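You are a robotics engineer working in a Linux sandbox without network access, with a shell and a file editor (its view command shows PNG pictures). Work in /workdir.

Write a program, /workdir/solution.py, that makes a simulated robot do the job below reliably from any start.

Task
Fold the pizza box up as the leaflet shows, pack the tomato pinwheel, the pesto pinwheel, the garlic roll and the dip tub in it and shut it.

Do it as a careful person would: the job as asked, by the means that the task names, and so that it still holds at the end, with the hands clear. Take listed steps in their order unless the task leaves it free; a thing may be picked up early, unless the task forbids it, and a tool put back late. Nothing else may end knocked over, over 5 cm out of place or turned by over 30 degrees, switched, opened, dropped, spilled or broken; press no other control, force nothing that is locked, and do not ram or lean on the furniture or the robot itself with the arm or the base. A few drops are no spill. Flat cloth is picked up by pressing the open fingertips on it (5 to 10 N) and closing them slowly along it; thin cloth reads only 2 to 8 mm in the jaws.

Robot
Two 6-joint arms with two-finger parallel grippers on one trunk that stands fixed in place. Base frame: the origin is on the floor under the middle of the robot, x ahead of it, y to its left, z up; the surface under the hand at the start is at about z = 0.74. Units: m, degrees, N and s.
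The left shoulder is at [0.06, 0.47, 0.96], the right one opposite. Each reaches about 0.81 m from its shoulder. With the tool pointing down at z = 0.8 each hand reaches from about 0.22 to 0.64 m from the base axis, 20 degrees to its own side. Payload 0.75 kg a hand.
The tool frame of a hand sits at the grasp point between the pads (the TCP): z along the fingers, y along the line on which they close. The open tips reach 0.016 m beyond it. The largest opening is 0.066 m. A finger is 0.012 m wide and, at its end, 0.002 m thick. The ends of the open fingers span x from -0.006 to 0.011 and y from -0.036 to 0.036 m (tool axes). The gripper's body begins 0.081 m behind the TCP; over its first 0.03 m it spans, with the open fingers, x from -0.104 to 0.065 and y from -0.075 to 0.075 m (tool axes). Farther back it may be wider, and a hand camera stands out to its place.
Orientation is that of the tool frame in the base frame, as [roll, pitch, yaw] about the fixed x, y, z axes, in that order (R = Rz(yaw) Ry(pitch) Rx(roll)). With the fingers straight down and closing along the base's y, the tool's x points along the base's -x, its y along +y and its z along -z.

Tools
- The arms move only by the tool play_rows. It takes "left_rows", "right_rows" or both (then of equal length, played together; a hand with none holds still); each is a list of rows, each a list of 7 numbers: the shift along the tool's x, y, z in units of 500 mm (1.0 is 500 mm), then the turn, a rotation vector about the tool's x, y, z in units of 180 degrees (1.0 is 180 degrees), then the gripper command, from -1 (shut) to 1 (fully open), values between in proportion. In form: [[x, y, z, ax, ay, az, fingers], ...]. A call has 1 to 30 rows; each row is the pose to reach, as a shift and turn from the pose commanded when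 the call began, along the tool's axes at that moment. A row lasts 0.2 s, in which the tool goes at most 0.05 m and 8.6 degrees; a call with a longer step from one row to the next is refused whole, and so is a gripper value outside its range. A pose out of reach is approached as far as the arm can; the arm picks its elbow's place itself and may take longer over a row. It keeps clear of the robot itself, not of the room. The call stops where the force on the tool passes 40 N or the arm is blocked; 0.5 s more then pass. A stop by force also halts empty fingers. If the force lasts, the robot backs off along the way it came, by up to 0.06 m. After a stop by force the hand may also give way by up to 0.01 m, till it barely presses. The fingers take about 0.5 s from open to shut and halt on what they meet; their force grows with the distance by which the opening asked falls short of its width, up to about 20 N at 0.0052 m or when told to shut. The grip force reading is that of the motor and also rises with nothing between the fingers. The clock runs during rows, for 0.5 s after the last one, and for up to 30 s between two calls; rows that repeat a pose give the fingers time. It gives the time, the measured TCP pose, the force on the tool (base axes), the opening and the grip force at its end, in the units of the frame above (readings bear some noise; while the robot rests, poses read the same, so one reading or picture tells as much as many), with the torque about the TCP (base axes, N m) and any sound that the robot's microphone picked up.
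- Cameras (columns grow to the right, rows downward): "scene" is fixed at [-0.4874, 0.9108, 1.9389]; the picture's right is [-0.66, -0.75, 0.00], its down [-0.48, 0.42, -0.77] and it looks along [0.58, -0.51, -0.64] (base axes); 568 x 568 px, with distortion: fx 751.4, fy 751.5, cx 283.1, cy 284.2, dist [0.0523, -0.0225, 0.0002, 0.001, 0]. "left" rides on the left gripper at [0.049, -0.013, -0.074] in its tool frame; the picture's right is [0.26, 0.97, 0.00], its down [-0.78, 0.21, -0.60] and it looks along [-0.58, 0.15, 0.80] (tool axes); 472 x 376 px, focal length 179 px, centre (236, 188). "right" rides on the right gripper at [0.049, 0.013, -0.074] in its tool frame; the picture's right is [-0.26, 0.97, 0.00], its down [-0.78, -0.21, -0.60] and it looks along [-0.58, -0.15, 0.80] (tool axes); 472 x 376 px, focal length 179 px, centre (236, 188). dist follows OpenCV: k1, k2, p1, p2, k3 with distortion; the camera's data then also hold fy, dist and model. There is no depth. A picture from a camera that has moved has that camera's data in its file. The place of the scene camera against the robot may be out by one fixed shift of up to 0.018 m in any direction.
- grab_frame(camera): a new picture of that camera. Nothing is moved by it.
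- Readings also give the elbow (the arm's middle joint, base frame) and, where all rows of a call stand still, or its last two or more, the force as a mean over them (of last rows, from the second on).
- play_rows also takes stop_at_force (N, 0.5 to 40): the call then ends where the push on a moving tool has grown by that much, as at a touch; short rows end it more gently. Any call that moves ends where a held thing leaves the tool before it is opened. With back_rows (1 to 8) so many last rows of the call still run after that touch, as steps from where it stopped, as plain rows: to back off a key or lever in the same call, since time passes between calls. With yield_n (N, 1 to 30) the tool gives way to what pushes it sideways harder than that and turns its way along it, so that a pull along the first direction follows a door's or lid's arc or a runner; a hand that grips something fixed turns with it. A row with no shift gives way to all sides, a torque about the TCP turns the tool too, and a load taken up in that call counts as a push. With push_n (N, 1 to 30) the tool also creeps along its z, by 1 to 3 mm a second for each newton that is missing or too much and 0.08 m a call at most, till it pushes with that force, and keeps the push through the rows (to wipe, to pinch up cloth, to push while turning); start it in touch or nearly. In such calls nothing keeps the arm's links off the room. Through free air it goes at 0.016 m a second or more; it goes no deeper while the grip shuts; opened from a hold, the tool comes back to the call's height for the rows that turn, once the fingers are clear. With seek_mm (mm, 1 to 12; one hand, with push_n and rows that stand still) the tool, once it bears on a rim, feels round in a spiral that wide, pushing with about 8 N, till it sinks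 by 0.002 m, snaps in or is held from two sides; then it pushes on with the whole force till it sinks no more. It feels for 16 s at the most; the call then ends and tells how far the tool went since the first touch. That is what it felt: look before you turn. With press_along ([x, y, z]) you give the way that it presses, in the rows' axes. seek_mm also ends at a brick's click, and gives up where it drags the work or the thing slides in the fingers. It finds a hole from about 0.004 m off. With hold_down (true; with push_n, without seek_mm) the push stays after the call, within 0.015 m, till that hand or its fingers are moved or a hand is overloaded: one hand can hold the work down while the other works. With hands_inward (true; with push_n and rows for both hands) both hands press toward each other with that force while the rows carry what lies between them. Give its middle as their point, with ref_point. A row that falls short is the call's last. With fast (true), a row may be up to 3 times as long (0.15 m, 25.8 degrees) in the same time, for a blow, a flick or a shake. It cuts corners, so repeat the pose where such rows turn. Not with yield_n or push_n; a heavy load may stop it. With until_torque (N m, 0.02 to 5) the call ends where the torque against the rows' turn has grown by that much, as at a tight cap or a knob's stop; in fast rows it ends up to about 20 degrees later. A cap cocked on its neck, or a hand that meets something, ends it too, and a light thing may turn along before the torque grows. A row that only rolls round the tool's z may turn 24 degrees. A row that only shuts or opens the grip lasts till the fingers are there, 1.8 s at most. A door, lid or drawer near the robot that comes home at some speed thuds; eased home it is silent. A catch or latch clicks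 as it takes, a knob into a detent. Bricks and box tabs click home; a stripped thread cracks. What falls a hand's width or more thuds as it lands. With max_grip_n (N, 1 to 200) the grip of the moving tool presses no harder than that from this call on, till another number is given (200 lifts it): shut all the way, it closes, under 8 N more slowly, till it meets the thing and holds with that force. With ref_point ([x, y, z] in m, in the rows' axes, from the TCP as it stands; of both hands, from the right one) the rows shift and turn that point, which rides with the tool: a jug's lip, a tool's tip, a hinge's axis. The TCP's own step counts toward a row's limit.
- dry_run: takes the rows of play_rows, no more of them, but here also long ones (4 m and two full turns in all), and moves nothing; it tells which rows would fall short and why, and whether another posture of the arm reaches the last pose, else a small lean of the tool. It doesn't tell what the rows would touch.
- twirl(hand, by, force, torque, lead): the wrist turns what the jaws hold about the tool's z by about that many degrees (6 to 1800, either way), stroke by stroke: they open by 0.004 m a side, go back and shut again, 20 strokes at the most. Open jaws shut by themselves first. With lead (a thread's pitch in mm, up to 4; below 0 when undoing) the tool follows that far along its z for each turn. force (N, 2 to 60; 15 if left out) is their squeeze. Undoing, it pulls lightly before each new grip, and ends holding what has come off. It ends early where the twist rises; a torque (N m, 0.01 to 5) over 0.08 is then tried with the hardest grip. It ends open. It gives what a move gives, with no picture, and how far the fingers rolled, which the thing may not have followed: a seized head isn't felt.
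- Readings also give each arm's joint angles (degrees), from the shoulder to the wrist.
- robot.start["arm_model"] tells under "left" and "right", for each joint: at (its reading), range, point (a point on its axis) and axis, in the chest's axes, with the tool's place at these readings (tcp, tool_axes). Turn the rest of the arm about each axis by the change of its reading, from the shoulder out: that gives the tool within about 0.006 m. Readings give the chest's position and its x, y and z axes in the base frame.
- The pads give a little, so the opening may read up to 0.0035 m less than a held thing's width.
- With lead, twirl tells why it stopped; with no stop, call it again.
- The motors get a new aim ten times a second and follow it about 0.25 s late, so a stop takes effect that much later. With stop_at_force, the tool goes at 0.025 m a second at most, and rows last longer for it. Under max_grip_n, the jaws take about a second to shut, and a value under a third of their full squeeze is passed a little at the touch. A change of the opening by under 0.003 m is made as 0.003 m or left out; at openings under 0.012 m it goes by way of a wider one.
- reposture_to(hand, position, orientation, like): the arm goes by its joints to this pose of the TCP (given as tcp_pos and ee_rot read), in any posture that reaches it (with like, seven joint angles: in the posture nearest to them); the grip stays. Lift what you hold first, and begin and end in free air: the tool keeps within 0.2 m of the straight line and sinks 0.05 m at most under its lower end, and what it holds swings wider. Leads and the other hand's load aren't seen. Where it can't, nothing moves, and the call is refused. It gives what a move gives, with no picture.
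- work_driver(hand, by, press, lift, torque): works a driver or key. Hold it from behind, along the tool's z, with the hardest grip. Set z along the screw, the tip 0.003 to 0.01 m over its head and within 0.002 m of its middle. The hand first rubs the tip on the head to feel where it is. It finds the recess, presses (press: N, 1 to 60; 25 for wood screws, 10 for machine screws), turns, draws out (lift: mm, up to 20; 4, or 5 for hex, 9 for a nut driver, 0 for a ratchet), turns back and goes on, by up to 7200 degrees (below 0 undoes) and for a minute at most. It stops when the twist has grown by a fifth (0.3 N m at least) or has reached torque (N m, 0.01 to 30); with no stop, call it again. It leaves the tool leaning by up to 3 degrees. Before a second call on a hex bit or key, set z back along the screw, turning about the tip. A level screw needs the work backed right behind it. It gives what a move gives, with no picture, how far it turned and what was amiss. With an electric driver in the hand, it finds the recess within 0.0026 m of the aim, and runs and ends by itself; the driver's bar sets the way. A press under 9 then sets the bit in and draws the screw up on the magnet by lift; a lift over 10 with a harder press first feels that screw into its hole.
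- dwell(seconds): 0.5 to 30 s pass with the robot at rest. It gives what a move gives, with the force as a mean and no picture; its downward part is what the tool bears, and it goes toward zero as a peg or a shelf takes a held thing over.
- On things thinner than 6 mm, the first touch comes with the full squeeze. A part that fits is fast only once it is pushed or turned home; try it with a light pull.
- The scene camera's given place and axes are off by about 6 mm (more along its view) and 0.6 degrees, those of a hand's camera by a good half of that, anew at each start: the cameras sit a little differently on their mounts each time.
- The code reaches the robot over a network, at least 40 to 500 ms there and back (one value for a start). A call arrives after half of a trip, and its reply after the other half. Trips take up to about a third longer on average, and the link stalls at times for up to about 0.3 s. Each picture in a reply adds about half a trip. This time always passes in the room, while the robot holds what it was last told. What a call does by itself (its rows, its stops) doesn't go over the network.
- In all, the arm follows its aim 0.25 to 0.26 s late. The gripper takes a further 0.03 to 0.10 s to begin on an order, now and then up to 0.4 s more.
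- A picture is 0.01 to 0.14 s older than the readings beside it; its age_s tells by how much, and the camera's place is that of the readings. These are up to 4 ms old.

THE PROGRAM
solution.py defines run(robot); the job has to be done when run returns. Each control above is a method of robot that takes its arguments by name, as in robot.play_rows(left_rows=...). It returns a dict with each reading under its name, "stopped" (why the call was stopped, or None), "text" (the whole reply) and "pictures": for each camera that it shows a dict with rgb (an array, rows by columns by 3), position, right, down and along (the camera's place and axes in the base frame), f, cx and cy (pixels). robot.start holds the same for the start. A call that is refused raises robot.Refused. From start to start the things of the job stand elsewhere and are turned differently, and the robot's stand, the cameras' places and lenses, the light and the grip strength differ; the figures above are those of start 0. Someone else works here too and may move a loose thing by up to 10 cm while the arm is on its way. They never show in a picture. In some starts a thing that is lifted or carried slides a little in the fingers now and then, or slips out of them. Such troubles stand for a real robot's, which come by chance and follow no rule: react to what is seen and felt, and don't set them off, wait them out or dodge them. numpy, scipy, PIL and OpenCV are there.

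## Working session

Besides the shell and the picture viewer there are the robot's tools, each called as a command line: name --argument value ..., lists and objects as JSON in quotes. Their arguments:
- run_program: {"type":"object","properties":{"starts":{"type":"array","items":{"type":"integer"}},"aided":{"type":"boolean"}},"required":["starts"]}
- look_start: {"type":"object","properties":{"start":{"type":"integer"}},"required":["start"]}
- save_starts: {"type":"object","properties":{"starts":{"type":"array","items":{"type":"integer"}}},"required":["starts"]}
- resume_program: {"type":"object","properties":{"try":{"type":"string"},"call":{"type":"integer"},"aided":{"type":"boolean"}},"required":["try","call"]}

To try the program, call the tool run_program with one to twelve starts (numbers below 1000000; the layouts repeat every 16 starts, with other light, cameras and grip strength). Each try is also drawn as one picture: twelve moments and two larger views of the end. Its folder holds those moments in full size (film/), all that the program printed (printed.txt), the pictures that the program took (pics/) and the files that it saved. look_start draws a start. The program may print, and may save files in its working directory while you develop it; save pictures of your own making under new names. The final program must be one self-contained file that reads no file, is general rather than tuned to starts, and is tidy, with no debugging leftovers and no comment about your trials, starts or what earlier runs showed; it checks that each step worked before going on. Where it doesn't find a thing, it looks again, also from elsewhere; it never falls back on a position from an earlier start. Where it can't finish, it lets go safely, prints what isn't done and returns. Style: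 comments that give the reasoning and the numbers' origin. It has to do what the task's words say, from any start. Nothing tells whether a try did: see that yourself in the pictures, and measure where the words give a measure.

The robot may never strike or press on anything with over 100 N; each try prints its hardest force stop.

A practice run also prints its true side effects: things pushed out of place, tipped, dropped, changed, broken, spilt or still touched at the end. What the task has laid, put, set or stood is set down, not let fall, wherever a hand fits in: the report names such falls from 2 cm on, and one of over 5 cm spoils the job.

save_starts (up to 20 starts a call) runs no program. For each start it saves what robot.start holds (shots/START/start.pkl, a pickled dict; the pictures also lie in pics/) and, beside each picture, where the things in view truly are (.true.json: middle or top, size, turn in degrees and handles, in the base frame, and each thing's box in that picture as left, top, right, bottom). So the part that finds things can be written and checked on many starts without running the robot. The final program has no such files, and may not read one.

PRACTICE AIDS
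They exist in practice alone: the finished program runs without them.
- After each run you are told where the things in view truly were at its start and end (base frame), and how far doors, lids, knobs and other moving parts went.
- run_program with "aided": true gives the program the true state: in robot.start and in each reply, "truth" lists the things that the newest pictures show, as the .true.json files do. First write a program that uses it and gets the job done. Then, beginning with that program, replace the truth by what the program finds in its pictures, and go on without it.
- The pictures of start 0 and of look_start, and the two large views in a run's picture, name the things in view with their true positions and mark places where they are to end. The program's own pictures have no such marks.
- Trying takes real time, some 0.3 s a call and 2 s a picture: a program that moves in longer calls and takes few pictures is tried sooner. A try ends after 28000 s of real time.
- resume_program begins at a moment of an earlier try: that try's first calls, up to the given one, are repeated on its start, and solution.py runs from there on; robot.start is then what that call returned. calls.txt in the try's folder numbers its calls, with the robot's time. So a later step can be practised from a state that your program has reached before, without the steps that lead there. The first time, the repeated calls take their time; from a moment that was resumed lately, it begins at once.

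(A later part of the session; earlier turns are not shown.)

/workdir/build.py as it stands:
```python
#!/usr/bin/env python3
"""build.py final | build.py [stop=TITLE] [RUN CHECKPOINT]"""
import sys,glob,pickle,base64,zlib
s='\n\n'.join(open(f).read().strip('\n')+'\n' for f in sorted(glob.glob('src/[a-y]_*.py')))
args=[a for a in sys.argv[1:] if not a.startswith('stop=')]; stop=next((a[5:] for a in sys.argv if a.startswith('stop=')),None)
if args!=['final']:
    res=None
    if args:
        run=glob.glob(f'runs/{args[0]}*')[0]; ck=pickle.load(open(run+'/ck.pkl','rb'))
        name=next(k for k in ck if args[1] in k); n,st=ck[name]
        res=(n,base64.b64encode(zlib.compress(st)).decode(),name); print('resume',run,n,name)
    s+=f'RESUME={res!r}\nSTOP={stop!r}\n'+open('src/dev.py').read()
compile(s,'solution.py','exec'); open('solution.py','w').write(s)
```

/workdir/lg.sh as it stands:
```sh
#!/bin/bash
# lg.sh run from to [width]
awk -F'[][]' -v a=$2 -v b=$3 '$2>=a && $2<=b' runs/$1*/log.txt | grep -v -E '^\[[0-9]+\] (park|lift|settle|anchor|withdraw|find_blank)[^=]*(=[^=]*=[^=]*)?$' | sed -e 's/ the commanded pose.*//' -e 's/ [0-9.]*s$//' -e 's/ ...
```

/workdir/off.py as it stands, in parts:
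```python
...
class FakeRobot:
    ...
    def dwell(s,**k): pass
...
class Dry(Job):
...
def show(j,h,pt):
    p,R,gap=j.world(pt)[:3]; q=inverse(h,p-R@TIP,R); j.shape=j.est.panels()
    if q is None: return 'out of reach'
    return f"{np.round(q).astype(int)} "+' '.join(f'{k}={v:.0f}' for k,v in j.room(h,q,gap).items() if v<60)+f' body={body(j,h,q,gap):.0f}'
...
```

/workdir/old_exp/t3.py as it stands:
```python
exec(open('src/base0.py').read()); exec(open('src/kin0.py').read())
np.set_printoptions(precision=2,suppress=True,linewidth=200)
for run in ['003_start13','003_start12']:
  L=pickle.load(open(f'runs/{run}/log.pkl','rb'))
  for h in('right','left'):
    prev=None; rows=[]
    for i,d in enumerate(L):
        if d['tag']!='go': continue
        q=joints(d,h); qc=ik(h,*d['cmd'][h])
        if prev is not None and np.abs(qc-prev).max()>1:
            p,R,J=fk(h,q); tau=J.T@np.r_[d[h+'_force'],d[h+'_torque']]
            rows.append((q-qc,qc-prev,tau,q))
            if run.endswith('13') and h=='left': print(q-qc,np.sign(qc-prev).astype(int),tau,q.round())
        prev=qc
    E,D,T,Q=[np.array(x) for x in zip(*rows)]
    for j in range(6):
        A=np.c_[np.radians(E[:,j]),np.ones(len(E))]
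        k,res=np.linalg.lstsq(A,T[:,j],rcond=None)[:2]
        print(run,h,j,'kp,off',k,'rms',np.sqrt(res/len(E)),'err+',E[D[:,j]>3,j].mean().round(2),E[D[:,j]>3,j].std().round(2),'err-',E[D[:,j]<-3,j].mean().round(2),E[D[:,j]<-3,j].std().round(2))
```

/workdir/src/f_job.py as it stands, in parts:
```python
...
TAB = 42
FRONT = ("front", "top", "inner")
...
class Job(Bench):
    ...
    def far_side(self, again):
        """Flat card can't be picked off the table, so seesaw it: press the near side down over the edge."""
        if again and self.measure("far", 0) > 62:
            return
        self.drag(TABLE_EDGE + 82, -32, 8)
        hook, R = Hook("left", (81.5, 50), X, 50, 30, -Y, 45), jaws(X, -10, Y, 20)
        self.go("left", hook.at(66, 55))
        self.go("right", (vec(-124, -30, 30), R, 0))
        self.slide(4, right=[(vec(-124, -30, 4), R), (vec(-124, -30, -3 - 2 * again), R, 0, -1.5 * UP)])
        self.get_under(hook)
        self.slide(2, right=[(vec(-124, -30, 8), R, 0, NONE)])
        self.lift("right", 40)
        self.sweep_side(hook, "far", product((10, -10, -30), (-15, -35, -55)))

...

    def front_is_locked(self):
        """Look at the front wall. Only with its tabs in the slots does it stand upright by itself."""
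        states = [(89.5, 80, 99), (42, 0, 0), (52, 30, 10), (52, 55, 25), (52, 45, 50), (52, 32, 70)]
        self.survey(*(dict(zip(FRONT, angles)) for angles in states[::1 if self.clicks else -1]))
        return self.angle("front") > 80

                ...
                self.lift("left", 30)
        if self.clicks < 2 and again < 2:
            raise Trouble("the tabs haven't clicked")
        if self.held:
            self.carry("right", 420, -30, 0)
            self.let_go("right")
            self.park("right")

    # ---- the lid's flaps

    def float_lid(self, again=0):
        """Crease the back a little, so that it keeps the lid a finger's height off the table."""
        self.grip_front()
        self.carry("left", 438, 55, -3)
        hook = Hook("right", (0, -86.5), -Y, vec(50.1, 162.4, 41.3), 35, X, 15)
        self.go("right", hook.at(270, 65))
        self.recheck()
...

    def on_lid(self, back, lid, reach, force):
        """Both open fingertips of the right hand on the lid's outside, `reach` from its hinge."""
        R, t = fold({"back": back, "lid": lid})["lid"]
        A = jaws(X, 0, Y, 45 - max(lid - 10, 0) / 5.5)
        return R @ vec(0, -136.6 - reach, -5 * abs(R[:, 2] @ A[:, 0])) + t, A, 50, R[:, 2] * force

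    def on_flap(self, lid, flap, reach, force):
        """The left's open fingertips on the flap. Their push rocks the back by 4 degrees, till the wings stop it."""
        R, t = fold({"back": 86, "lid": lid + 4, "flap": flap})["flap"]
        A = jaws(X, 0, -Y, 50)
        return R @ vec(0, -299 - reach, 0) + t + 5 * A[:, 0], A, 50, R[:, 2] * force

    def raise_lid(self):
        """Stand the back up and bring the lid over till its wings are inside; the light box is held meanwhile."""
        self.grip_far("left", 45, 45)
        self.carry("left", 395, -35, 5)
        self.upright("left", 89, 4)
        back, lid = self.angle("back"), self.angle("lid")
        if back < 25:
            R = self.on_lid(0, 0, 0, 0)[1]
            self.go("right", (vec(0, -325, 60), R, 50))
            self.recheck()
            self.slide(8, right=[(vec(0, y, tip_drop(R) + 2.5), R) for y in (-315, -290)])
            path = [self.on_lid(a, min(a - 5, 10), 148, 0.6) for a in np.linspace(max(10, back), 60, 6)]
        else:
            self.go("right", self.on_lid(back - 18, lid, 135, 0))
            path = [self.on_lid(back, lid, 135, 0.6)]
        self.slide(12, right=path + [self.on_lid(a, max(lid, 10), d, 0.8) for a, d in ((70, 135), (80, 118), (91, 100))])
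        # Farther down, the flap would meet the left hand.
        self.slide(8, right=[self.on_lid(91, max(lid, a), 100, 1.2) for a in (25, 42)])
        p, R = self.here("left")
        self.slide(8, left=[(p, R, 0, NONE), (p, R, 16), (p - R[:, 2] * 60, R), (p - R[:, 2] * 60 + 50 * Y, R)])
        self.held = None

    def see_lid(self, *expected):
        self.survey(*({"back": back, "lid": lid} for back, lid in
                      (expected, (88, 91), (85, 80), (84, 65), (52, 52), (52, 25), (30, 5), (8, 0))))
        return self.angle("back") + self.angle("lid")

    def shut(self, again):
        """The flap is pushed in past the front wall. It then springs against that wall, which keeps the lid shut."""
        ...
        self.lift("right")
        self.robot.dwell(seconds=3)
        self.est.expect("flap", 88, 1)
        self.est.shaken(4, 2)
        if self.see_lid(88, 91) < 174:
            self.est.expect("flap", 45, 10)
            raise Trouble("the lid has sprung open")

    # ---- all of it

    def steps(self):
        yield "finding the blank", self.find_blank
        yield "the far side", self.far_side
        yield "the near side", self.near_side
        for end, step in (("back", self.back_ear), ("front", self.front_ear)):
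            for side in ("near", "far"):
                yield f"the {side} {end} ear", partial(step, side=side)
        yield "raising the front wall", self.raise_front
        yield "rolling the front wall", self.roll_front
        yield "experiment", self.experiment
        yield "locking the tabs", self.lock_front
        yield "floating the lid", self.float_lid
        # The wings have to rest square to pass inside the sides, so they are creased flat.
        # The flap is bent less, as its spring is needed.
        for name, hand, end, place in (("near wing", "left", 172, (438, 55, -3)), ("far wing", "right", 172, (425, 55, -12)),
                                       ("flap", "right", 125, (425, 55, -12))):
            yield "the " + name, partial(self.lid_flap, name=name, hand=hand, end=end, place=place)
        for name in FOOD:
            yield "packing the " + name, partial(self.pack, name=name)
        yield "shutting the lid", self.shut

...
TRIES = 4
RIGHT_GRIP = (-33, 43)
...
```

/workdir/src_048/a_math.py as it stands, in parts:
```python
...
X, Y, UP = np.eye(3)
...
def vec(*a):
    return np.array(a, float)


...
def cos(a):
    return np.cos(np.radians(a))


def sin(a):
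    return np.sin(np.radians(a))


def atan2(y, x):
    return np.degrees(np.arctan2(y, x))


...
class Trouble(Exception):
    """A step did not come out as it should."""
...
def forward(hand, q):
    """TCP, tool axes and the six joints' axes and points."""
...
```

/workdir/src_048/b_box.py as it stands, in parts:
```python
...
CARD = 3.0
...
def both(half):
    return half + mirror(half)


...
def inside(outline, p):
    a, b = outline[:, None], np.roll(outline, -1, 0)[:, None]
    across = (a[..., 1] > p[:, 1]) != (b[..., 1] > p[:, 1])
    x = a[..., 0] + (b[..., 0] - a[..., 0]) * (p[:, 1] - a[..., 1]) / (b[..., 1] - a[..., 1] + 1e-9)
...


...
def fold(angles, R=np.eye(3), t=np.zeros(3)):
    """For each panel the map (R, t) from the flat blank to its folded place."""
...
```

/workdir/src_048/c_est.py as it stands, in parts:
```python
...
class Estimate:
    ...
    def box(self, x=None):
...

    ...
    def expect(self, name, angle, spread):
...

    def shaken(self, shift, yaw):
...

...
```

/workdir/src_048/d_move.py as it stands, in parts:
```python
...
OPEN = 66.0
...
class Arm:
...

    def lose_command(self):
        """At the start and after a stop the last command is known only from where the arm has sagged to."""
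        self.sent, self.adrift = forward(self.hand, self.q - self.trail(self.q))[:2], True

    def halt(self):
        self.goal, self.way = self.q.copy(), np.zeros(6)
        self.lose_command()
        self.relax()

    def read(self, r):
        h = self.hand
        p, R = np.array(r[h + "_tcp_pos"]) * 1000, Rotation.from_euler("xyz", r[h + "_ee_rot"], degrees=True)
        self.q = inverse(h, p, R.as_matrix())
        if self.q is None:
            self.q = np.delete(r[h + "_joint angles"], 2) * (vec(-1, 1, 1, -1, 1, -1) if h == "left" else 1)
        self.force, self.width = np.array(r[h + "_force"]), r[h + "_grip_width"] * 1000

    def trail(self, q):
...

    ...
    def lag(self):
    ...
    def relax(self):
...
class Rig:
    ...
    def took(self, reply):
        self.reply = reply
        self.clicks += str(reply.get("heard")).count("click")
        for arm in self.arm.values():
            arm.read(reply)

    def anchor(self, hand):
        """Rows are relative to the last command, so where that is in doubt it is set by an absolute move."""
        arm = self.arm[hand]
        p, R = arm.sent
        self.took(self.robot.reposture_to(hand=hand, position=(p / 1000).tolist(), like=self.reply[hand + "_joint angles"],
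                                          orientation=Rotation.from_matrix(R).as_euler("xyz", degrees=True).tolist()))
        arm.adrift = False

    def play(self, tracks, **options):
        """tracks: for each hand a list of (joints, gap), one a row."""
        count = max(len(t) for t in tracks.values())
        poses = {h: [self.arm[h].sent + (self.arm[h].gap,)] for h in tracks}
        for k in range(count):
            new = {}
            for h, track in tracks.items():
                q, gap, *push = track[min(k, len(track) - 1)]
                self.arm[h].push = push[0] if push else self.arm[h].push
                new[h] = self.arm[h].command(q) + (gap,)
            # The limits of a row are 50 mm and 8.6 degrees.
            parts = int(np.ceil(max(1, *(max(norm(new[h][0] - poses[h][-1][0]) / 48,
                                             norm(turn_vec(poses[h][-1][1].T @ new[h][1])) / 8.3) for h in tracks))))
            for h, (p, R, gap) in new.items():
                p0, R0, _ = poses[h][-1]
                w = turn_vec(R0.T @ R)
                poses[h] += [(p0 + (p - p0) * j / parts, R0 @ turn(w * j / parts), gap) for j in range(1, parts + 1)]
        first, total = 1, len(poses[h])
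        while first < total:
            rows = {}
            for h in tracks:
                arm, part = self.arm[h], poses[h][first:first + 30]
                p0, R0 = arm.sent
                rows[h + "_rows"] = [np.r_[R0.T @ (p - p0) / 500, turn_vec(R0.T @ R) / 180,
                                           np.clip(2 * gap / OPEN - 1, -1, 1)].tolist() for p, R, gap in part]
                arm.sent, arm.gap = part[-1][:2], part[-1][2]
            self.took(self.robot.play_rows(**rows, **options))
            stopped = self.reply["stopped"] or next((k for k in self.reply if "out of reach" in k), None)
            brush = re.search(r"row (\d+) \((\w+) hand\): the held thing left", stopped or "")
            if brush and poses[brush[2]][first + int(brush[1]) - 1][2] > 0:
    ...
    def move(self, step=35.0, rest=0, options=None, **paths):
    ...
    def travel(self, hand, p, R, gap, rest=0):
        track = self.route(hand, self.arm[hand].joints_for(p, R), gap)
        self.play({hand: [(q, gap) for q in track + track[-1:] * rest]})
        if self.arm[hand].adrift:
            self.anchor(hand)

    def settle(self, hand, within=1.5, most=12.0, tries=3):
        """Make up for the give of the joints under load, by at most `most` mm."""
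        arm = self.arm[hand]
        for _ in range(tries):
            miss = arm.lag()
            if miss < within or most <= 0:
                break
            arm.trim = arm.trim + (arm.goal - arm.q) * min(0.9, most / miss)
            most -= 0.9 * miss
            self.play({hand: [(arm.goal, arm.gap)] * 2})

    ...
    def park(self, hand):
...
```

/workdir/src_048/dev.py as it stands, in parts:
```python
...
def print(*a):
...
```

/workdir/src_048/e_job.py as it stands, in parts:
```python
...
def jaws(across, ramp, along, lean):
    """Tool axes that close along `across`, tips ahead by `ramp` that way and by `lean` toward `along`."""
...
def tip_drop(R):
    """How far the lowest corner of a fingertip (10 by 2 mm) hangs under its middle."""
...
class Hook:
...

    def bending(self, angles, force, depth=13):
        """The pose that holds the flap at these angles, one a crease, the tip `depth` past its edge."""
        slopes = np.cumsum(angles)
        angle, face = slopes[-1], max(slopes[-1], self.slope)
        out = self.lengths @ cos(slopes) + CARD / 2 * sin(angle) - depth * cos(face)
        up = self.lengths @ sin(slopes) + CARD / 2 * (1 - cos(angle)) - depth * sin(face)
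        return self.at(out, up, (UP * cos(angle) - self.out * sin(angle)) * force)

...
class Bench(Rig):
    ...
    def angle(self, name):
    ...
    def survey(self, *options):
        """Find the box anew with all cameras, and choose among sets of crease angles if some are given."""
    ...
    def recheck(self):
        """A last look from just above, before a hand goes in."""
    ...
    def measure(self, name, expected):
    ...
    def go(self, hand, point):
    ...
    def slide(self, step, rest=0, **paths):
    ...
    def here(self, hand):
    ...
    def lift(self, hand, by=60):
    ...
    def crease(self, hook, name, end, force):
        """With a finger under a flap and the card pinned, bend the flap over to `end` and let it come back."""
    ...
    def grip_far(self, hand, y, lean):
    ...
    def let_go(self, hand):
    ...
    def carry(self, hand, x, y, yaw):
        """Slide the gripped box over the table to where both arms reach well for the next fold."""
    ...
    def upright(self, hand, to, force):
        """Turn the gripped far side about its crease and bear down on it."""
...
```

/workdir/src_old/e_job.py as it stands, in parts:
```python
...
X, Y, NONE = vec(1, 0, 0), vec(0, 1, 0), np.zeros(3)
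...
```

```bash
cd /workdir; cat > ed.py <<'E'
def sub(f,a,b):
    f='/workdir/src/'+f; s=open(f).read(); assert s.count(a)==1,(f,s.count(a),a); open(f,'w').write(s.replace(a,b))
def cut(f,a,b,new):
    "replace from the start of a up to (not including) b"
    f='/workdir/src/'+f; s=open(f).read(); assert s.count(a)==1,(f,s.count(a),a); i=s.index(a); j=s.index(b,i+1); open(f,'w').write(s[:i]+new+s[j:])
E
python3 - <<'E'
from ed import *
cut('f_job.py','    def front_is_locked(self):','    # ---- the lid\'s flaps','''    def front_stands(self):
        """Look at the front wall. Only with the inner wall down inside does it stay upright by itself."""
        states = [(42, 0, 0), (89.5, 85, 94), (52, 30, 10), (52, 55, 25), (52, 45, 50), (52, 32, 70)]
        self.survey(*(dict(zip(FRONT, angles)) for angles in states[self.angle("front") > 80:] + states[:1]))
        return self.angle("front") > 80

    def on_inner(self, angles, force, depth=9):
        """A point on the inner wall's outside, `depth` from its edge, and the push square to it."""
        R, t = fold(dict(zip(FRONT, angles)))["inner"]
        return R @ vec(TAB, 192 - depth, -CARD / 2) + t, R[:, 2] * force

    def roll_front(self):
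        """Push the inner wall over the ears with one finger, then narrow the jaws to fold it down inside."""
        arm, now, R = self.arm["left"], vec(*map(self.angle, FRONT)), jaws(-Y, 35, X, 0)
        behind = (Y * cos(35) - UP * sin(35)) * OPEN / 2
        first = self.on_inner(now, 0, 14)[0] + behind
        self.go("left", (first + vec(0, 45, 60), R, OPEN))
        path = [(first + vec(0, 30, 15), R), (first + vec(0, 20, 0), R)]
        for *angles, force in ((60, 4, 4, 1), (75, 5, 5, 1.5), (91, 8, 8, 2), (91, 25, 12, 3), (91, 45, 13, 3), (91, 62, 14, 3)):
            p, push = self.on_inner(np.maximum(angles, now), force)
            path.append((p + behind, R, OPEN, push))
        self.slide(5, left=path)

        def fold_in(top, inner):
            """One fingertip on the inner wall, the other at the foot of the outer one."""
            (p, push), outer = self.on_inner((90, top, max(inner, now[1] + now[2] - top)), 4), vec(TAB, 88, 15)
            R = jaws(-Y, np.clip(atan2(p[2] - outer[2], outer[1] - p[1]), 0, 38), X, 0)
            gap = (p - outer) @ R[:, 1]
            return outer + R[:, 1] * gap / 2, R, min(OPEN, abs(gap)), push * UP - 2 * Y

        # The near ear is pushed inward at first and props the inner wall up. It slips back when the hand eases off.
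        for _ in range(4):
            self.slide(8, rest=1, left=[fold_in(76, 14), fold_in(88, 16), fold_in(92, 32)])
            if arm.lag() < 7:
                break
            self.slide(8, rest=1, left=[fold_in(88, 16), fold_in(70, 14)])
        self.slide(8, left=[fold_in(92, 45), fold_in(92, 58)])

    def seat_tabs(self):
        """The tabs land on the base short of their slots, and jam there unless the inner wall is lifted.

        Tilting the shut jaws does that; tilting them back takes it down into the slots, where each tab clicks."""
        arm, foot = self.arm["left"], vec(TAB, 83, 13)
        tilted = lambda ramp: jaws(-Y, ramp, X, 15)
        for tilt in (10, 14, 10, 14, 16):
            gap = min(36, arm.width + 6)
            self.slide(8, rest=3, left=[(foot - Y * (gap - 9) / 4, tilted(-5), gap, NONE), (foot, tilted(-5), 0)])
            with suppress(Trouble):
                self.slide(6, rest=2, left=[(foot, tilted(tilt))])
                self.slide(6, rest=2, left=[(foot, tilted(0), 0, -8 * UP), (foot, tilted(10 - tilt), 0, -12 * UP)])
            if self.clicks >= 2:
                break
        self.slide(8, left=[(foot, tilted(0), 0, NONE), (foot, tilted(0), 30), (foot + UP * 70, tilted(0))])
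        self.est.expect("front", 89.5, 1)

    def lock_front(self, again):
        standing = again and self.front_stands()
        self.grip_far("right", *RIGHT_GRIP)
        self.carry("right", 385, -85, 15)
        self.upright("right", 90, 10)
        self.recheck()
        if not standing:
            self.clicks = 0
            self.roll_front()
        elif self.clicks < 2:
            self.go("left", (vec(TAB, 77, 80), jaws(-Y, -5, X, 15), 36))
        if self.clicks < 2:
            self.seat_tabs()
        if not self.front_stands():
            raise Trouble("the front wall has sprung back")
        # A push on top of the wall takes the tabs all the way home.
        top, R = vec(0, 82, 54), jaws(X, 15, -Y, -4)
        self.go("left", (top + 20 * UP, R, 0))
        self.slide(4, rest=3, left=[(top, R), (top, R, 0, -20 * UP)])
        self.lift("left", 30)
        if self.clicks < 2 and again < TRIES - 1:
            raise Trouble("the tabs haven't clicked")
        for name in (*FRONT, "near", "far", "near front ear", "far front ear"):
            self.est.expect(name, 89.5, 0.5)
        self.carry("right", 420, -30, 0)
        self.let_go("right")
        self.park("right")

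''')
sub('f_job.py','''        yield "rolling the front wall", self.roll_front
        yield "experiment", self.experiment
        yield "locking the tabs", self.lock_front
''','''        yield "locking the front wall", self.lock_front
''')
cut('f_job.py','    def on_lid(self','    # ---- all of it','''    def on_lid(self, back, lid, reach, force):
        """The right's open fingertips side by side on the lid's outside, `reach` from its hinge."""
        R, t = fold({"back": back, "lid": lid})["lid"]
        A = jaws(X, 0, Y, 45)
        return R @ vec(0, -136.6 - reach, -5 * abs(R[:, 2] @ A[:, 0])) + t, A, 50, R[:, 2] * force

    def astride(self, lid, push):
        """One fingertip 7 mm from the hinge, where the back bears it, and one farther up the lid.

        The first keeps the light box from sliding, and the hand's tilt alone sets the lid's angle."""
        R, t = fold({"back": 90, "lid": lid})["lid"]
        return R @ vec(0, -136.6 - 7 - OPEN / 2, 0) + t, jaws(Y, 90 - lid, X, 0), OPEN, push

    def on_flap(self, lid, flap, reach, force):
        """The left's open fingertips side by side on the flap's outside, `reach` from its crease."""
        R, t = fold({"back": 89, "lid": lid + 1, "flap": flap})["flap"]
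        A = jaws(X, 0, -Y, 50)
        return R @ vec(0, -299 - reach, 0) + t + 5 * A[:, 0], A, 50, R[:, 2] * force

    def raise_lid(self):
        """Stand the back up, then bring the lid over till its wings are inside; the left holds the box."""
        self.grip_far("left", 45, 45)
        self.carry("left", 395, -35, 5)
        self.upright("left", 89, 4)
        back, lid = self.angle("back"), self.angle("lid")
        if lid > 30:
            # Pushed anywhere but at its hinge, a lid that is creased already would jam its wings on the ears.
            self.let_go("left")
            fence = self.on_flap(0, 0, 0, 0)[1]
            self.go("left", (vec(0, 115, 45), fence, 50))
            self.slide(8, left=[(vec(0, 90, 28), fence, 50, -Y)])
            p, R, gap, _ = self.on_lid(back, lid, 12, 0)
            self.go("right", (p - 25 * Y, R, gap))
            self.slide(5, right=[self.on_lid(a, lid, 12, 3) for a in np.linspace(back, 91, 5)])
            return self.slide(8, right=[self.astride(lid + 4, vec(0, 2, -3))])
        if back < 25:
            R = self.on_lid(0, 0, 0, 0)[1]
            self.go("right", (vec(0, -325, 60), R, 50))
            self.recheck()
            self.slide(8, right=[(vec(0, y, tip_drop(R) + 2.5), R) for y in (-315, -290)])
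            path = [self.on_lid(a, min(a - 5, 10), 148, 0.6) for a in np.linspace(max(10, back), 60, 6)]
        else:
            self.go("right", self.on_lid(back - 18, lid, 135, 0))
            path = [self.on_lid(back, lid, 135, 0.6)]
        self.slide(12, right=path + [self.on_lid(a, max(lid, 10), d, 0.8) for a, d in ((70, 135), (80, 118), (91, 100))])
        # Farther down than 43 degrees, the flap would meet the left hand.
        self.slide(8, right=[self.on_lid(91, max(lid, a), 100, 1.2) for a in (25, 42)])
        self.slide(8, right=[self.astride(43, vec(0, 2, -3))])
        p, R = self.here("left")
        self.slide(8, left=[(p, R, 0, NONE), (p, R, 16), (p - R[:, 2] * 60, R), (p - R[:, 2] * 60 + 50 * Y, R)])
        self.held = None

    def see_lid(self, *expected):
        self.survey(*({"back": back, "lid": lid} for back, lid in
                      (expected, (88, 91), (85, 80), (88, 68), (52, 52), (52, 25), (30, 5), (8, 0))))
        return self.angle("back") + self.angle("lid")

    def tuck(self):
        """At a lid angle of 66 the flap's edge is 20 mm over the front wall; from 98 degrees on it clears that wall."""
        hold = vec(0, 2, -6)
        self.slide(6, right=[self.astride(a, hold) for a in (58, 66)])
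        self.est.expect("back", 90, 1)
        self.est.expect("lid", 66, 3)
        self.est.shaken(3, 2)
        first = min(self.angle("flap"), 70) - 18
        p, R = self.on_flap(66, first, 34, 0)[:2]
        self.go("left", (p + vec(0, 25, 10), R, 50))
        self.recheck()
        if self.angle("lid") < 55:
            raise Trouble("the lid doesn't come down")
        self.slide(5, left=[self.on_flap(66, a, 33, f) for a, f in ((first, 0), (80, 1), (95, 2), (114, 3))])
        # Both hands go down together; the left's tips slide up the flap to stay over the front wall.
        for lid, flap, reach in ((72, 114, 30), (77, 112, 23), (80, 108, 15)):
            self.slide(3, left=[self.on_flap(lid, flap, reach, 3)], right=[self.astride(lid, hold)])
        self.slide(8, left=[(vec(0, 125, 85), R, 50, NONE)])
        self.slide(4, rest=3, right=[self.astride(92, hold)])
        self.slide(6, rest=3, right=[self.astride(66, hold)])
        self.est.expect("flap", 88, 1)
        if self.see_lid(88, 91) < 174:
            self.est.expect("flap", 50, 10)
            return False
        return True

    def shut(self, again):
        """The flap is pushed in past the front wall. It then springs against that wall, which keeps the lid shut."""
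        if again:
            if self.see_lid(self.angle("back"), self.angle("lid")) > 174:
                return
            self.measure("flap", self.angle("flap"))
        if self.angle("back") + self.angle("lid") < 130:
            self.raise_lid()
        else:
            self.go("right", self.astride(self.angle("lid") - 10, NONE))
        if not any(self.tuck() for _ in range(3)):
            raise Trouble("the flap doesn't go in")
        # A last even press, as the finger on the hinge may have rocked the back.
        self.slide(6, rest=2, right=[self.astride(92, -5 * UP)])
        self.lift("right")
        self.robot.dwell(seconds=3)
        self.est.shaken(4, 2)
        if self.see_lid(88, 91) < 174:
            self.est.expect("flap", 55, 10)
            raise Trouble("the lid has sprung open")

''')
# stop handling
cut('d_move.py','    def anchor(self, hand):','    def play(self','''    def anchor(self, hand):
        """Rows are relative to the last command, so where that is in doubt it is set by an absolute move."""
        p, R = self.arm[hand].sent
        self.took(self.robot.reposture_to(hand=hand, position=(p / 1000).tolist(), like=self.reply[hand + "_joint angles"],
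                                          orientation=Rotation.from_matrix(R).as_euler("xyz", degrees=True).tolist()))
        if self.reply["stopped"]:
            self.give_up(self.reply["stopped"])
        self.arm[hand].adrift = False

    def give_up(self, why):
        """A stop of either arm drops the commands of both."""
        for arm in self.arm.values():
            arm.halt()
        raise Trouble(why)

''')
sub('d_move.py','''                for arm in self.arm.values():
                    arm.halt()
                raise Trouble(stopped)
''','''                self.give_up(stopped)
''')
cut('d_move.py','    def lose_command(self):','    def read(self','''    def halt(self):
        """At the start and after a stop the last command is known only from where the arm has sagged to."""
        self.goal, self.way, self.adrift = self.q.copy(), np.zeros(6), True
        self.sent = forward(self.hand, self.q - self.trail(self.q))[:2]
        self.relax()

''')
sub('d_move.py','''        first, total = 1, len(poses[h])
''','''        first, total = 1, len(poses[h])
        for h in tracks:
            if self.arm[h].adrift:
                self.anchor(h)
''')
sub('d_move.py','''        if self.arm[hand].adrift:
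            self.anchor(hand)

    def settle''','''
    def settle''')
# hook depth
sub('e_job.py','''    def bending(self, angles, force, depth=13):
        """The pose that holds the flap at these angles, one a crease, the tip `depth` past its edge."""
        slopes = np.cumsum(angles)
''','''    def bending(self, angles, force):
        """The pose that holds the flap at these angles, one a crease, the tip a little way past its edge."""
        slopes, depth = np.cumsum(angles), min(13, self.lengths.sum() / 4)
''')
E
cat > t5.py <<'E'
from off import *
j=Dry(395,-35,5,near=89.5,far=89.5,front=89.5,top=90,inner=90,back=8,near_wing=97,far_wing=97,flap=62,near_back_ear=93,far_back_ear=93,near_front_ear=90,far_front_ear=90); j.quiet=0
j.shut(0)
print('retry')
j=Dry(395,-35,5,near=89.5,far=89.5,front=89.5,top=90,inner=90,back=52,lid=51,near_wing=97,far_wing=97,flap=62,near_back_ear=93,far_back_ear=93,near_front_ear=90,far_front_ear=90); j.quiet=0
j.raise_lid(); j.tuck()
print('seesaw')
for yaw in (4,8,12):
  for ramp,lean in ((-10,20),(-20,20),(-10,35),(0,20),(0,35),(10,30),(-10,5),(0,5)):
    j=Dry(350,-32,yaw); print(yaw,ramp,lean,show(j,'right',(vec(-124,-30,-5),jaws(X,ramp,Y,lean),0)))
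E
OMP_NUM_THREADS=1 python3 t5.py
```

```text
   l pinch<grip_far 22 [-37  44  79 -58  39  89] arm 382
   l pinch<grip_far 12 [-37  49  79 -63  36  95] arm 382 body-box=9
   l carry<raise_lid 2 [-37  49  79 -63  36  95] arm 389 body-box=9
   l upright<raise_lid 2 [-37  49  78 -63  37  95] arm 390 body-box=9
   r raise_lid<shut 24 [  -6   29  114   52   61 -137] arm 349
   r raise_lid<shut 11 [  -1   37  114   60   54 -144] arm 336 body-box=4
   r raise_lid<shut 29 [  31   22  103   58   49 -101] arm 128 body-box=-2
   r raise_lid<shut 8 [ 37  29  97  59  44 -99] arm 89
   r raise_lid<shut 19 [ 31  32 104  70  44 -27] arm 93
   l raise_lid<shut 17 [-28  36  96 -65  41 105] arm 115 body-box=9
   r tuck<<genexpr> 9 [40 33 92 28 44 17] arm 165
   l tuck<<genexpr> 5 [-35  23 113 -82  36 117] arm 133
   l tuck<<genexpr> 17 [-41  33 104 -86  32 117] arm 82
   l tuck<<genexpr> 6 [-41  34 104 -89  32 120] arm 83
   r tuck<<genexpr> 5 [43 35 88 19 48 26] arm 82
   l tuck<<genexpr> 4 [-41  35 105 -90  32 123] arm 83 body-box=9
   r tuck<<genexpr> 4 [44 37 84 13 52 32] arm 82
   l tuck<<genexpr> 3 [-40  35 105 -91  33 123] arm 82
   r tuck<<genexpr> 3 [45 38 82  9 54 35] arm 80
   l tuck<<genexpr> 7 [-35  27 114 -88  36 125] arm 87
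   r tuck<<genexpr> 10 [49 44 71 -2 66 45] arm 102 body-box=1
   r tuck<<genexpr> 12 [40 33 92 28 44 17] arm 102 body-box=2
   r shut<<module> 11 [49 44 71 -2 66 45] arm 102
   r lift<shut 7 [49 39 68 -1 74 45] arm 101
retry
   l pinch<grip_far 22 [-37  44  79 -58  39  89] arm 382
   l pinch<grip_far 12 [-37  49  79 -63  36  95] arm 382 body-box=9
   l carry<raise_lid 2 [-37  49  79 -63  36  95] arm 389 body-box=9
   l upright<raise_lid 2 [-37  49  78 -63  37  95] arm 390 body-box=9
   l let_go<raise_lid 10 [-37  43  79 -57  40  87] arm 381 body-box=9
   l raise_lid<<module> 14 [-36  34 112 -96  35 134] arm 377
   l raise_lid<<module> 4 [-39  39 107 -98  34 134] arm 417
   r raise_lid<<module> 19 [  21   31  112   68   47 -127] arm 231
   r raise_lid<<module> 18 [  30   33  106   69   43 -119] arm 166 body-box=-1
   r raise_lid<<module> 19 [36 31 99 48 41 -4] arm 132 body-box=-25
   r tuck<<module> 5 [40 33 92 28 44 17] arm 117 body-box=-25
   l tuck<<module> 6 [-35  23 113 -82  36 117] arm 117
   l tuck<<module> 17 [-41  33 104 -86  32 117] arm 82
   l tuck<<module> 6 [-41  34 104 -89  32 120] arm 83
   r tuck<<module> 5 [43 35 88 19 48 26] arm 82
   l tuck<<module> 4 [-41  35 105 -90  32 123] arm 83 body-box=9
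   r tuck<<module> 4 [44 37 84 13 52 32] arm 82
   l tuck<<module> 3 [-40  35 105 -91  33 123] arm 82
   r tuck<<module> 3 [45 38 82  9 54 35] arm 80
   l tuck<<module> 7 [-35  27 114 -88  36 125] arm 87
   r tuck<<module> 10 [49 44 71 -2 66 45] arm 102 body-box=1
   r tuck<<module> 12 [40 33 92 28 44 17] arm 102 body-box=2
seesaw
4 -10 20 [ 58  33 111  40  31 -68] table=19 stand=-10 box=-4 body=32
4 -20 20 [ 54  37 105  43  43 -70] table=13 stand=10 box=-4 body=26
4 -10 35 [  53   33  120   83   29 -114] table=16 stand=-12 box=-5 body=24
4 0 20 [ 62  31 116  33  20 -61] table=24 stand=-25 box=-4 body=36
4 0 35 [  58   31  125  104   21 -136] table=21 stand=-25 box=-4 body=28
4 10 30 [  64   29  126  130    9 -161] table=26 stand=-25 box=-4 body=30
4 -10 5 [ 62  37  99  16  46 -43] table=20 stand=-8 box=-4 body=35
4 0 5 [ 66  34 104   4  37 -31] table=24 stand=-21 box=-4 body=39
8 -10 20 [ 56  33 111  39  33 -73] table=16 stand=-5 box=-4 body=32
8 -20 20 [ 53  37 105  41  45 -73] table=11 stand=15 box=-4 body=26
8 -10 35 [  51   33  120   78   32 -114] table=13 stand=-5 box=-5 body=24
8 0 20 [ 60  30 116  36  21 -70] table=21 stand=-24 box=-4 body=36
8 0 35 [  55   31  125   97   23 -134] table=18 stand=-21 box=-4 body=28
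8 10 30 [  61   29  127  118   12 -155] table=23 stand=-25 box=-4 body=30
8 -10 5 [ 61  37 100  15  47 -47] table=18 stand=-5 box=-4 body=35
8 0 5 [ 65  34 105   5  37 -36] table=22 stand=-21 box=-4 body=39
12 -10 20 [ 55  33 111  39  35 -77] table=14 stand=1 box=-4 body=32
12 -20 20 [ 52  38 104  39  48 -76] table=9 stand=21 box=-4 body=26
12 -10 35 [  50   34  119   73   34 -114] table=11 stand=3 box=-5 body=24
12 0 20 [ 59  30 117  37  23 -77] table=17 stand=-18 box=-4 body=36
12 0 35 [  53   31  124   90   26 -133] table=15 stand=-12 box=-4 body=28
12 10 30 [  59   29  127  109   14 -152] table=19 stand=-25 box=-4 body=30
12 -10 5 [ 60  37 100  15  47 -52] table=15 stand=-1 box=-4 body=35
12 0 5 [ 64  33 107   5  37 -42] table=18 stand=-21 box=-4 body=39
```

```bash
cd /workdir; sed -i 's/jaws(X, -10, Y, 20)/jaws(X, -20, Y, 20)/' src/f_job.py; python3 build.py 048_start23 'dip tub'
```

```text
resume runs/048_start23 440 packing the dip tub
```

resume_program --try "048_start23" --call 440 --aided true

```text
start 23: the program ran to its end; ended at 1024 s after 41 calls; force stops 0; side effects: none; picture: runs/054_start23/film.png
truly, at the start (base frame, m): pizza box middle [0.43, -0.008, 0.741], turned 141.0 degrees; tomato pinwheel middle [0.336, 0.286, 0.764], turned -58.0 degrees; pizza box inside top [0.429, -0.01, 0.743], turned 141.0 degrees; pesto pinwheel middle [0.394, 0.352, 0.764], turned 72.0 degrees; garlic roll middle [0.456, 0.29, 0.767], turned -88.0 degrees; dip tub middle [0.512, 0.356, 0.767], turned -88.0 degrees; pizza box right back ear middle [0.277, -0.027, 0.741], turned to 0.0 degrees (shut 90.0, open 0.0); pizza box right side middle [0.348, 0.059, 0.741], turned to 0.0 degrees (shut 90.0, open 0.0); pizza box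 back wall middle [0.359, -0.095, 0.741], turned to -0.0 degrees (shut 90.0, open 0.0); pizza box right lid wing middle [0.215, -0.119, 0.741], turned to 0.0 degrees (shut 90.0, open 0.0); pizza box right front ear middle [0.419, 0.146, 0.741], turned to -0.0 degrees (shut 90.0, open 0.0); pizza box lid middle [0.292, -0.177, 0.741], turned to -0.0 degrees (shut 90.0, open 0.0); pizza box front wall middle [0.501, 0.078, 0.741], turned to -0.0 degrees (shut 90.0, open 0.0); serving board middle [0.423, 0.321, 0.746], turned -88.0 degrees; pizza box left back ear middle [0.442, -0.162, 0.741], turned to 0.0 degrees (shut 90.0, open 0.0); pizza box wall top middle [0.519, 0.1, 0.741], turned to -0.0 degrees (shut 90.0, open 0.0)
truly, at the end (base frame, m): pizza box middle [0.394, -0.022, 0.741], turned -174.0 degrees; pizza box inside top [0.394, -0.023, 0.743], turned -174.0 degrees; serving board middle [0.423, 0.321, 0.746], turned -88.0 degrees; pizza box right back ear middle [0.348, -0.11, 0.767], turned to 89.5 degrees (shut 90.0, open 0.0); pizza box back wall middle [0.402, -0.108, 0.767], turned to 88.8 degrees (shut 90.0, open 0.0); pizza box wall top middle [0.386, 0.062, 0.792], turned to 80.7 degrees (shut 90.0, open 0.0); pizza box front wall middle [0.385, 0.065, 0.767], turned to 89.5 degrees (shut 90.0, open 0.0); pizza box lid middle [0.394, -0.028, 0.789], turned to 93.0 degrees (shut 90.0, open 0.0); pizza box right lid wing middle [0.32, -0.032, 0.77], turned to 97.6 degrees (shut 90.0, open 0.0); pizza box right side middle [0.312, -0.03, 0.767], turned to 89.5 degrees (shut 90.0, open 0.0)
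truly, parts that move: pizza box right back ear turns from 90 (shut) to 0 (open) degrees: 0 at the start, -19.6 to 172 on the way, 89.5 at the end; pizza box right side turns from 90 (shut) to 0 (open) degrees: 0 at the start, -6.9 to 143.8 on the way, 89.5 at the end; pizza box back wall turns from 90 (shut) to 0 (open) degrees: -0 at the start, -0.6 to 90.6 on the way, 88.8 at the end; pizza box right lid wing turns from 90 (shut) to 0 (open) degrees: 0 at the start, 0 to 172 on the way, 97.6 at the end; pizza box right front ear turns from 90 (shut) to 0 (open) degrees: -0 at the start, -19.6 to 155.6 on the way, 89.6 at the end; pizza box lid turns from 90 (shut) to 0 (open) degrees: -0 at the start, -1.7 to 93 on the way, 93 at the end; pizza box front wall turns from 90 (shut) to 0 (open) degrees: -0 at the start, -0 to 90.6 on the way, 89.5 at the end; pizza box left back ear turns from 90 (shut) to 0 (open) degrees: 0 at the start, -14.9 to 172 on the way, 92.4 at the end
[481] The box is folded, packed and shut.
```

```bash
cd /workdir; ./lg.sh 054 440 520 150; OMP_NUM_THREADS=1 python3 t3.py 054 452 475 | cut -c1-170
```

```text
[441] pinch<grip_far l14 w=38.1 F=4 pizza=[426,58,741,-13] top=80 inner=99 nfe=90 near=89 front=90 ffe=90 far=89 nbe=84 fbe=93 back=8 
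[444]    survey est [428.9  55.1 -13.5] err [ 2.9 -2.9 -0.5] nbe=92/84
[445] pinch<grip_far l12 w=2.0 F=12  
[446] carry<raise_lid l13 w=2.0 F=10 pizza=[395,-27,742,4] flap=65 nw=98 
[447] upright<raise_lid l2 w=2.0 F=11  
[448] raise_lid<shut r24 w=50.7 F=4 fw=98 
[451]    survey est [394.9 -28.8   4.7] err [ 1.9 -0.8 -0.3] nbe=92/84 nw=94/98
[452] raise_lid<shut r12 w=50.7 F=10  
[453] raise_lid<shut r29 w=50.7 F=9 back=90 lid=10 
[454] raise_lid<shut r8 w=50.7 F=10 lid=41 
[455] raise_lid<shut r19 w=66.0 F=5 pizza=[391,-27,741,4] nbe=90 
[456] raise_lid<shut l17 w=16.0 F=10  
[457] tuck<<genexpr> r9 w=66.0 F=12 lid=65 
[458] tuck<<genexpr> l6 w=50.0 F=9  
[461]    survey est [395.9 -26.5   6.2] err [ 3.9 -0.5  2.2] nw=94/98
[462] tuck<<genexpr> l16 w=50.0 F=10 flap=117 
[463] tuck<<genexpr> l6 w=50.0 F=2 r6 w=66.0 F=15 lid=72 
[464] tuck<<genexpr> l4 w=50.0 F=2 r4 w=66.0 F=16 lid=76 
[465] tuck<<genexpr> l3 w=50.0 F=9 r3 w=66.0 F=16 lid=79 
[466] tuck<<genexpr> l7 w=50.0 F=8 flap=96 
[467] tuck<<genexpr> r9 w=66.0 F=16 pizza=[394,-22,741,6] flap=89 lid=91 
[468] tuck<<genexpr> r12 w=66.0 F=11  
[471]    survey est [395.8 -26.    5.8] err [ 1.8 -4.  -0.2] nw=94/98
[472] shut r11 w=65.6 F=15  
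[474] shut  
[477]    survey est [396.  -23.9   5.4] err [ 2.  -1.9 -0.6] nw=94/98
[477] == done shutting the lid t 1004.2 front=90 top=81 inner=98 back=89 lid=93 flap=87 far=90 ffe=90 fbe=92 fw=98 near=90 nfe=90 nbe=90 nw=98
[481] PRINT The box is folded, packed and shut.
452  l: box[84.9 40.  37.1] lag[-0.5 -2.2 -3.5] F[ 4.6 -1.9 -0.5] w2 r: box[   1.5 -296.     7.2] lag[-0.4  4.9 -1.1] F[ 7.3 -4.4 -6.1] w51 [392. -28. 742.] 5.0
453  l: box[83.6 40.6 37.2] lag[ 0.  -2.4 -3.6] F[ 3.8 -1.8 -1.3] w2 r: box[  5.2 -75.1 153. ] lag[-1.6  2.3 -2.3] F[-7.2 -5.   0.5] w51 [392. -27. 742.] 4.0
454  l: box[83.5 40.5 37.1] lag[ 0.1 -2.2 -3.5] F[ 2.5 -1.2 -1.9] w2 r: box[  5.6 -23.4 128.5] lag[-2.6  2.7 -2.5] F[-6.9 -6.2  2.2] w51 [392. -27. 742.] 4.0
455  l: box[84.3 40.6 37. ] lag[ 0.3 -2.4 -3.4] F[ 2.4 -1.1 -0.7] w2 r: box[  3.2 -63.6  82.6] lag[ 1.2  1.2 -0.6] F[1.8 0.8 4.3] w66 [391. -27. 741.] 4.0
456  l: box[ 84.  130.5  76.7] lag[ 0.   0.2 -0.7] F[ 6.5 -5.6 -4.4] w16 r: box[  3.2 -64.5  81.1] lag[1.2 2.1 0.9] F[0.9 0.8 4.2] w66 [391. -27. 741.] 4.0
457  l: box[ 83.5 129.8  76.9] lag[ 0.5 -0.2 -0.9] F[ 6.2 -4.  -4.3] w16 r: box[  3.4 -56.6  68.4] lag[0.8 3.  1. ] F[-7.4 -8.2  4.2] w66 [391. -26. 741.] 4.0
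458  l: box[  3.  118.9 114.3] lag[-0.7 -0.6 -1.3] F[ 7.4 -4.3 -3. ] w50 r: box[  3.6 -56.3  68.3] lag[0.7 2.7 1.1] F[-3.1 -5.   5.1] w66 [391. -26. 741.] 4.0
462  l: box[ 2.8 63.3 81. ] lag[-0.4  0.5 -0.1] F[-5.1  7.8  3.1] w50 r: box[  1.8 -56.7  68.5] lag[0.4 2.1 0.9] F[-4.6 -5.8  6.8] w66 [392. -25. 741.] 5.0
463  l: box[ 0.1 66.4 69. ] lag[ 1.2  0.5 -0.9] F[0.8 1.2 1.6] w50 r: box[  3.  -54.7  64.7] lag[0.9 4.  0.8] F[-10.   -9.6   5.9] w66 [393. -25. 741.] 5.0
464  l: box[ 1.3 68.1 62. ] lag[ 1.1  1.  -0.6] F[0.6 0.2 2.4] w50 r: box[  2.9 -54.2  62.2] lag[-0.1  3.6  0. ] F[ -9.1 -11.3   6.5] w66 [393. -24. 741.] 6.0
465  l: box[ 0.8 71.4 61.6] lag[ 1.5  1.  -0.6] F[ 5.6 -3.9 -5.8] w50 r: box[  3.  -54.2  60.3] lag[-0.2  4.  -0.2] F[ -8.8 -11.    6.5] w66 [393. -24. 741.] 6.0
466  l: box[  1.  122.6  85.8] lag[ 0.2 -0.3 -0.6] F[ 4.3 -4.4 -4.5] w50 r: box[  2.2 -53.6  60.3] lag[-0.3  3.5 -0.2] F[-8.2 -8.9  5.7] w66 [394. -24. 741.] 6.0
467  l: box[  0.4 121.2  85.9] lag[ 0.5 -0.9 -0.8] F[ 4.  -3.3 -4.2] w50 r: box[  3.1 -52.2  52.8] lag[-1.5  1.  -1. ] F[ -9.9 -10.5   7.6] w66 [394. -22. 741.] 6.0
468  l: box[  0.3 121.4  86.3] lag[ 0.6 -1.1 -1.2] F[ 3.2 -2.8 -4.5] w50 r: box[  1.7 -57.8  67.9] lag[-0.1  2.5  1.5] F[ 9.5  5.3 -0.4] w66 [394. -22. 741.] 6.0
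472  l: box[  0.6 121.6  87. ] lag[ 0.5 -1.4 -1.8] F[ 2.  -1.1 -4.5] w50 r: box[  2.5 -53.3  52.9] lag[-1.3  2.6 -1. ] F[-10.3  -9.8   5. ] w66 [394. -22. 741.] 6.0
473  l: box[  0.6 121.7  87.3] lag[ 0.5 -1.5 -2.1] F[ 1.6 -2.4 -2.9] w50 r: box[  3.1 -52.4 112.7] lag[-1.9  1.7 -0.8] F[-1.2 -0.2 -5.1] w66 [394. -22. 741.] 6.0
474  l: box[  0.5 121.7  88. ] lag[ 0.5 -1.5 -2.7] F[ 2.3 -1.7 -2.7] w50 r: box[  3.6 -52.  114.9] lag[-2.4  1.3 -3. ] F[ 1.7  1.7 -4.6] w66 [394. -22. 741.] 6.0
```

```bash
cd /workdir; python3 - <<'E'
from ed import *
sub('f_job.py','''        # A last even press, as the finger on the hinge may have rocked the back.
        self.slide(6, rest=2, right=[self.astride(92, -5 * UP)])
''','')
sub('f_job.py','self.astride(92, hold)','self.astride(91.5, hold)')
E
python3 build.py; cat > sm.sh <<'E'
#!/bin/bash
# summary of a run: troubles, stops and the last state
for d in runs/$1*; do echo "== $d $(grep -c . $d/calls.txt) calls"; grep -E 'PRINT|Error|passed its limit|out of reach' $d/log.txt | grep -v '!!' | cut -c1-130; grep '== done' $d/log.txt | tail -1 | cut -c1-200; done
E
chmod +x sm.sh
```

```text
(no output)
```

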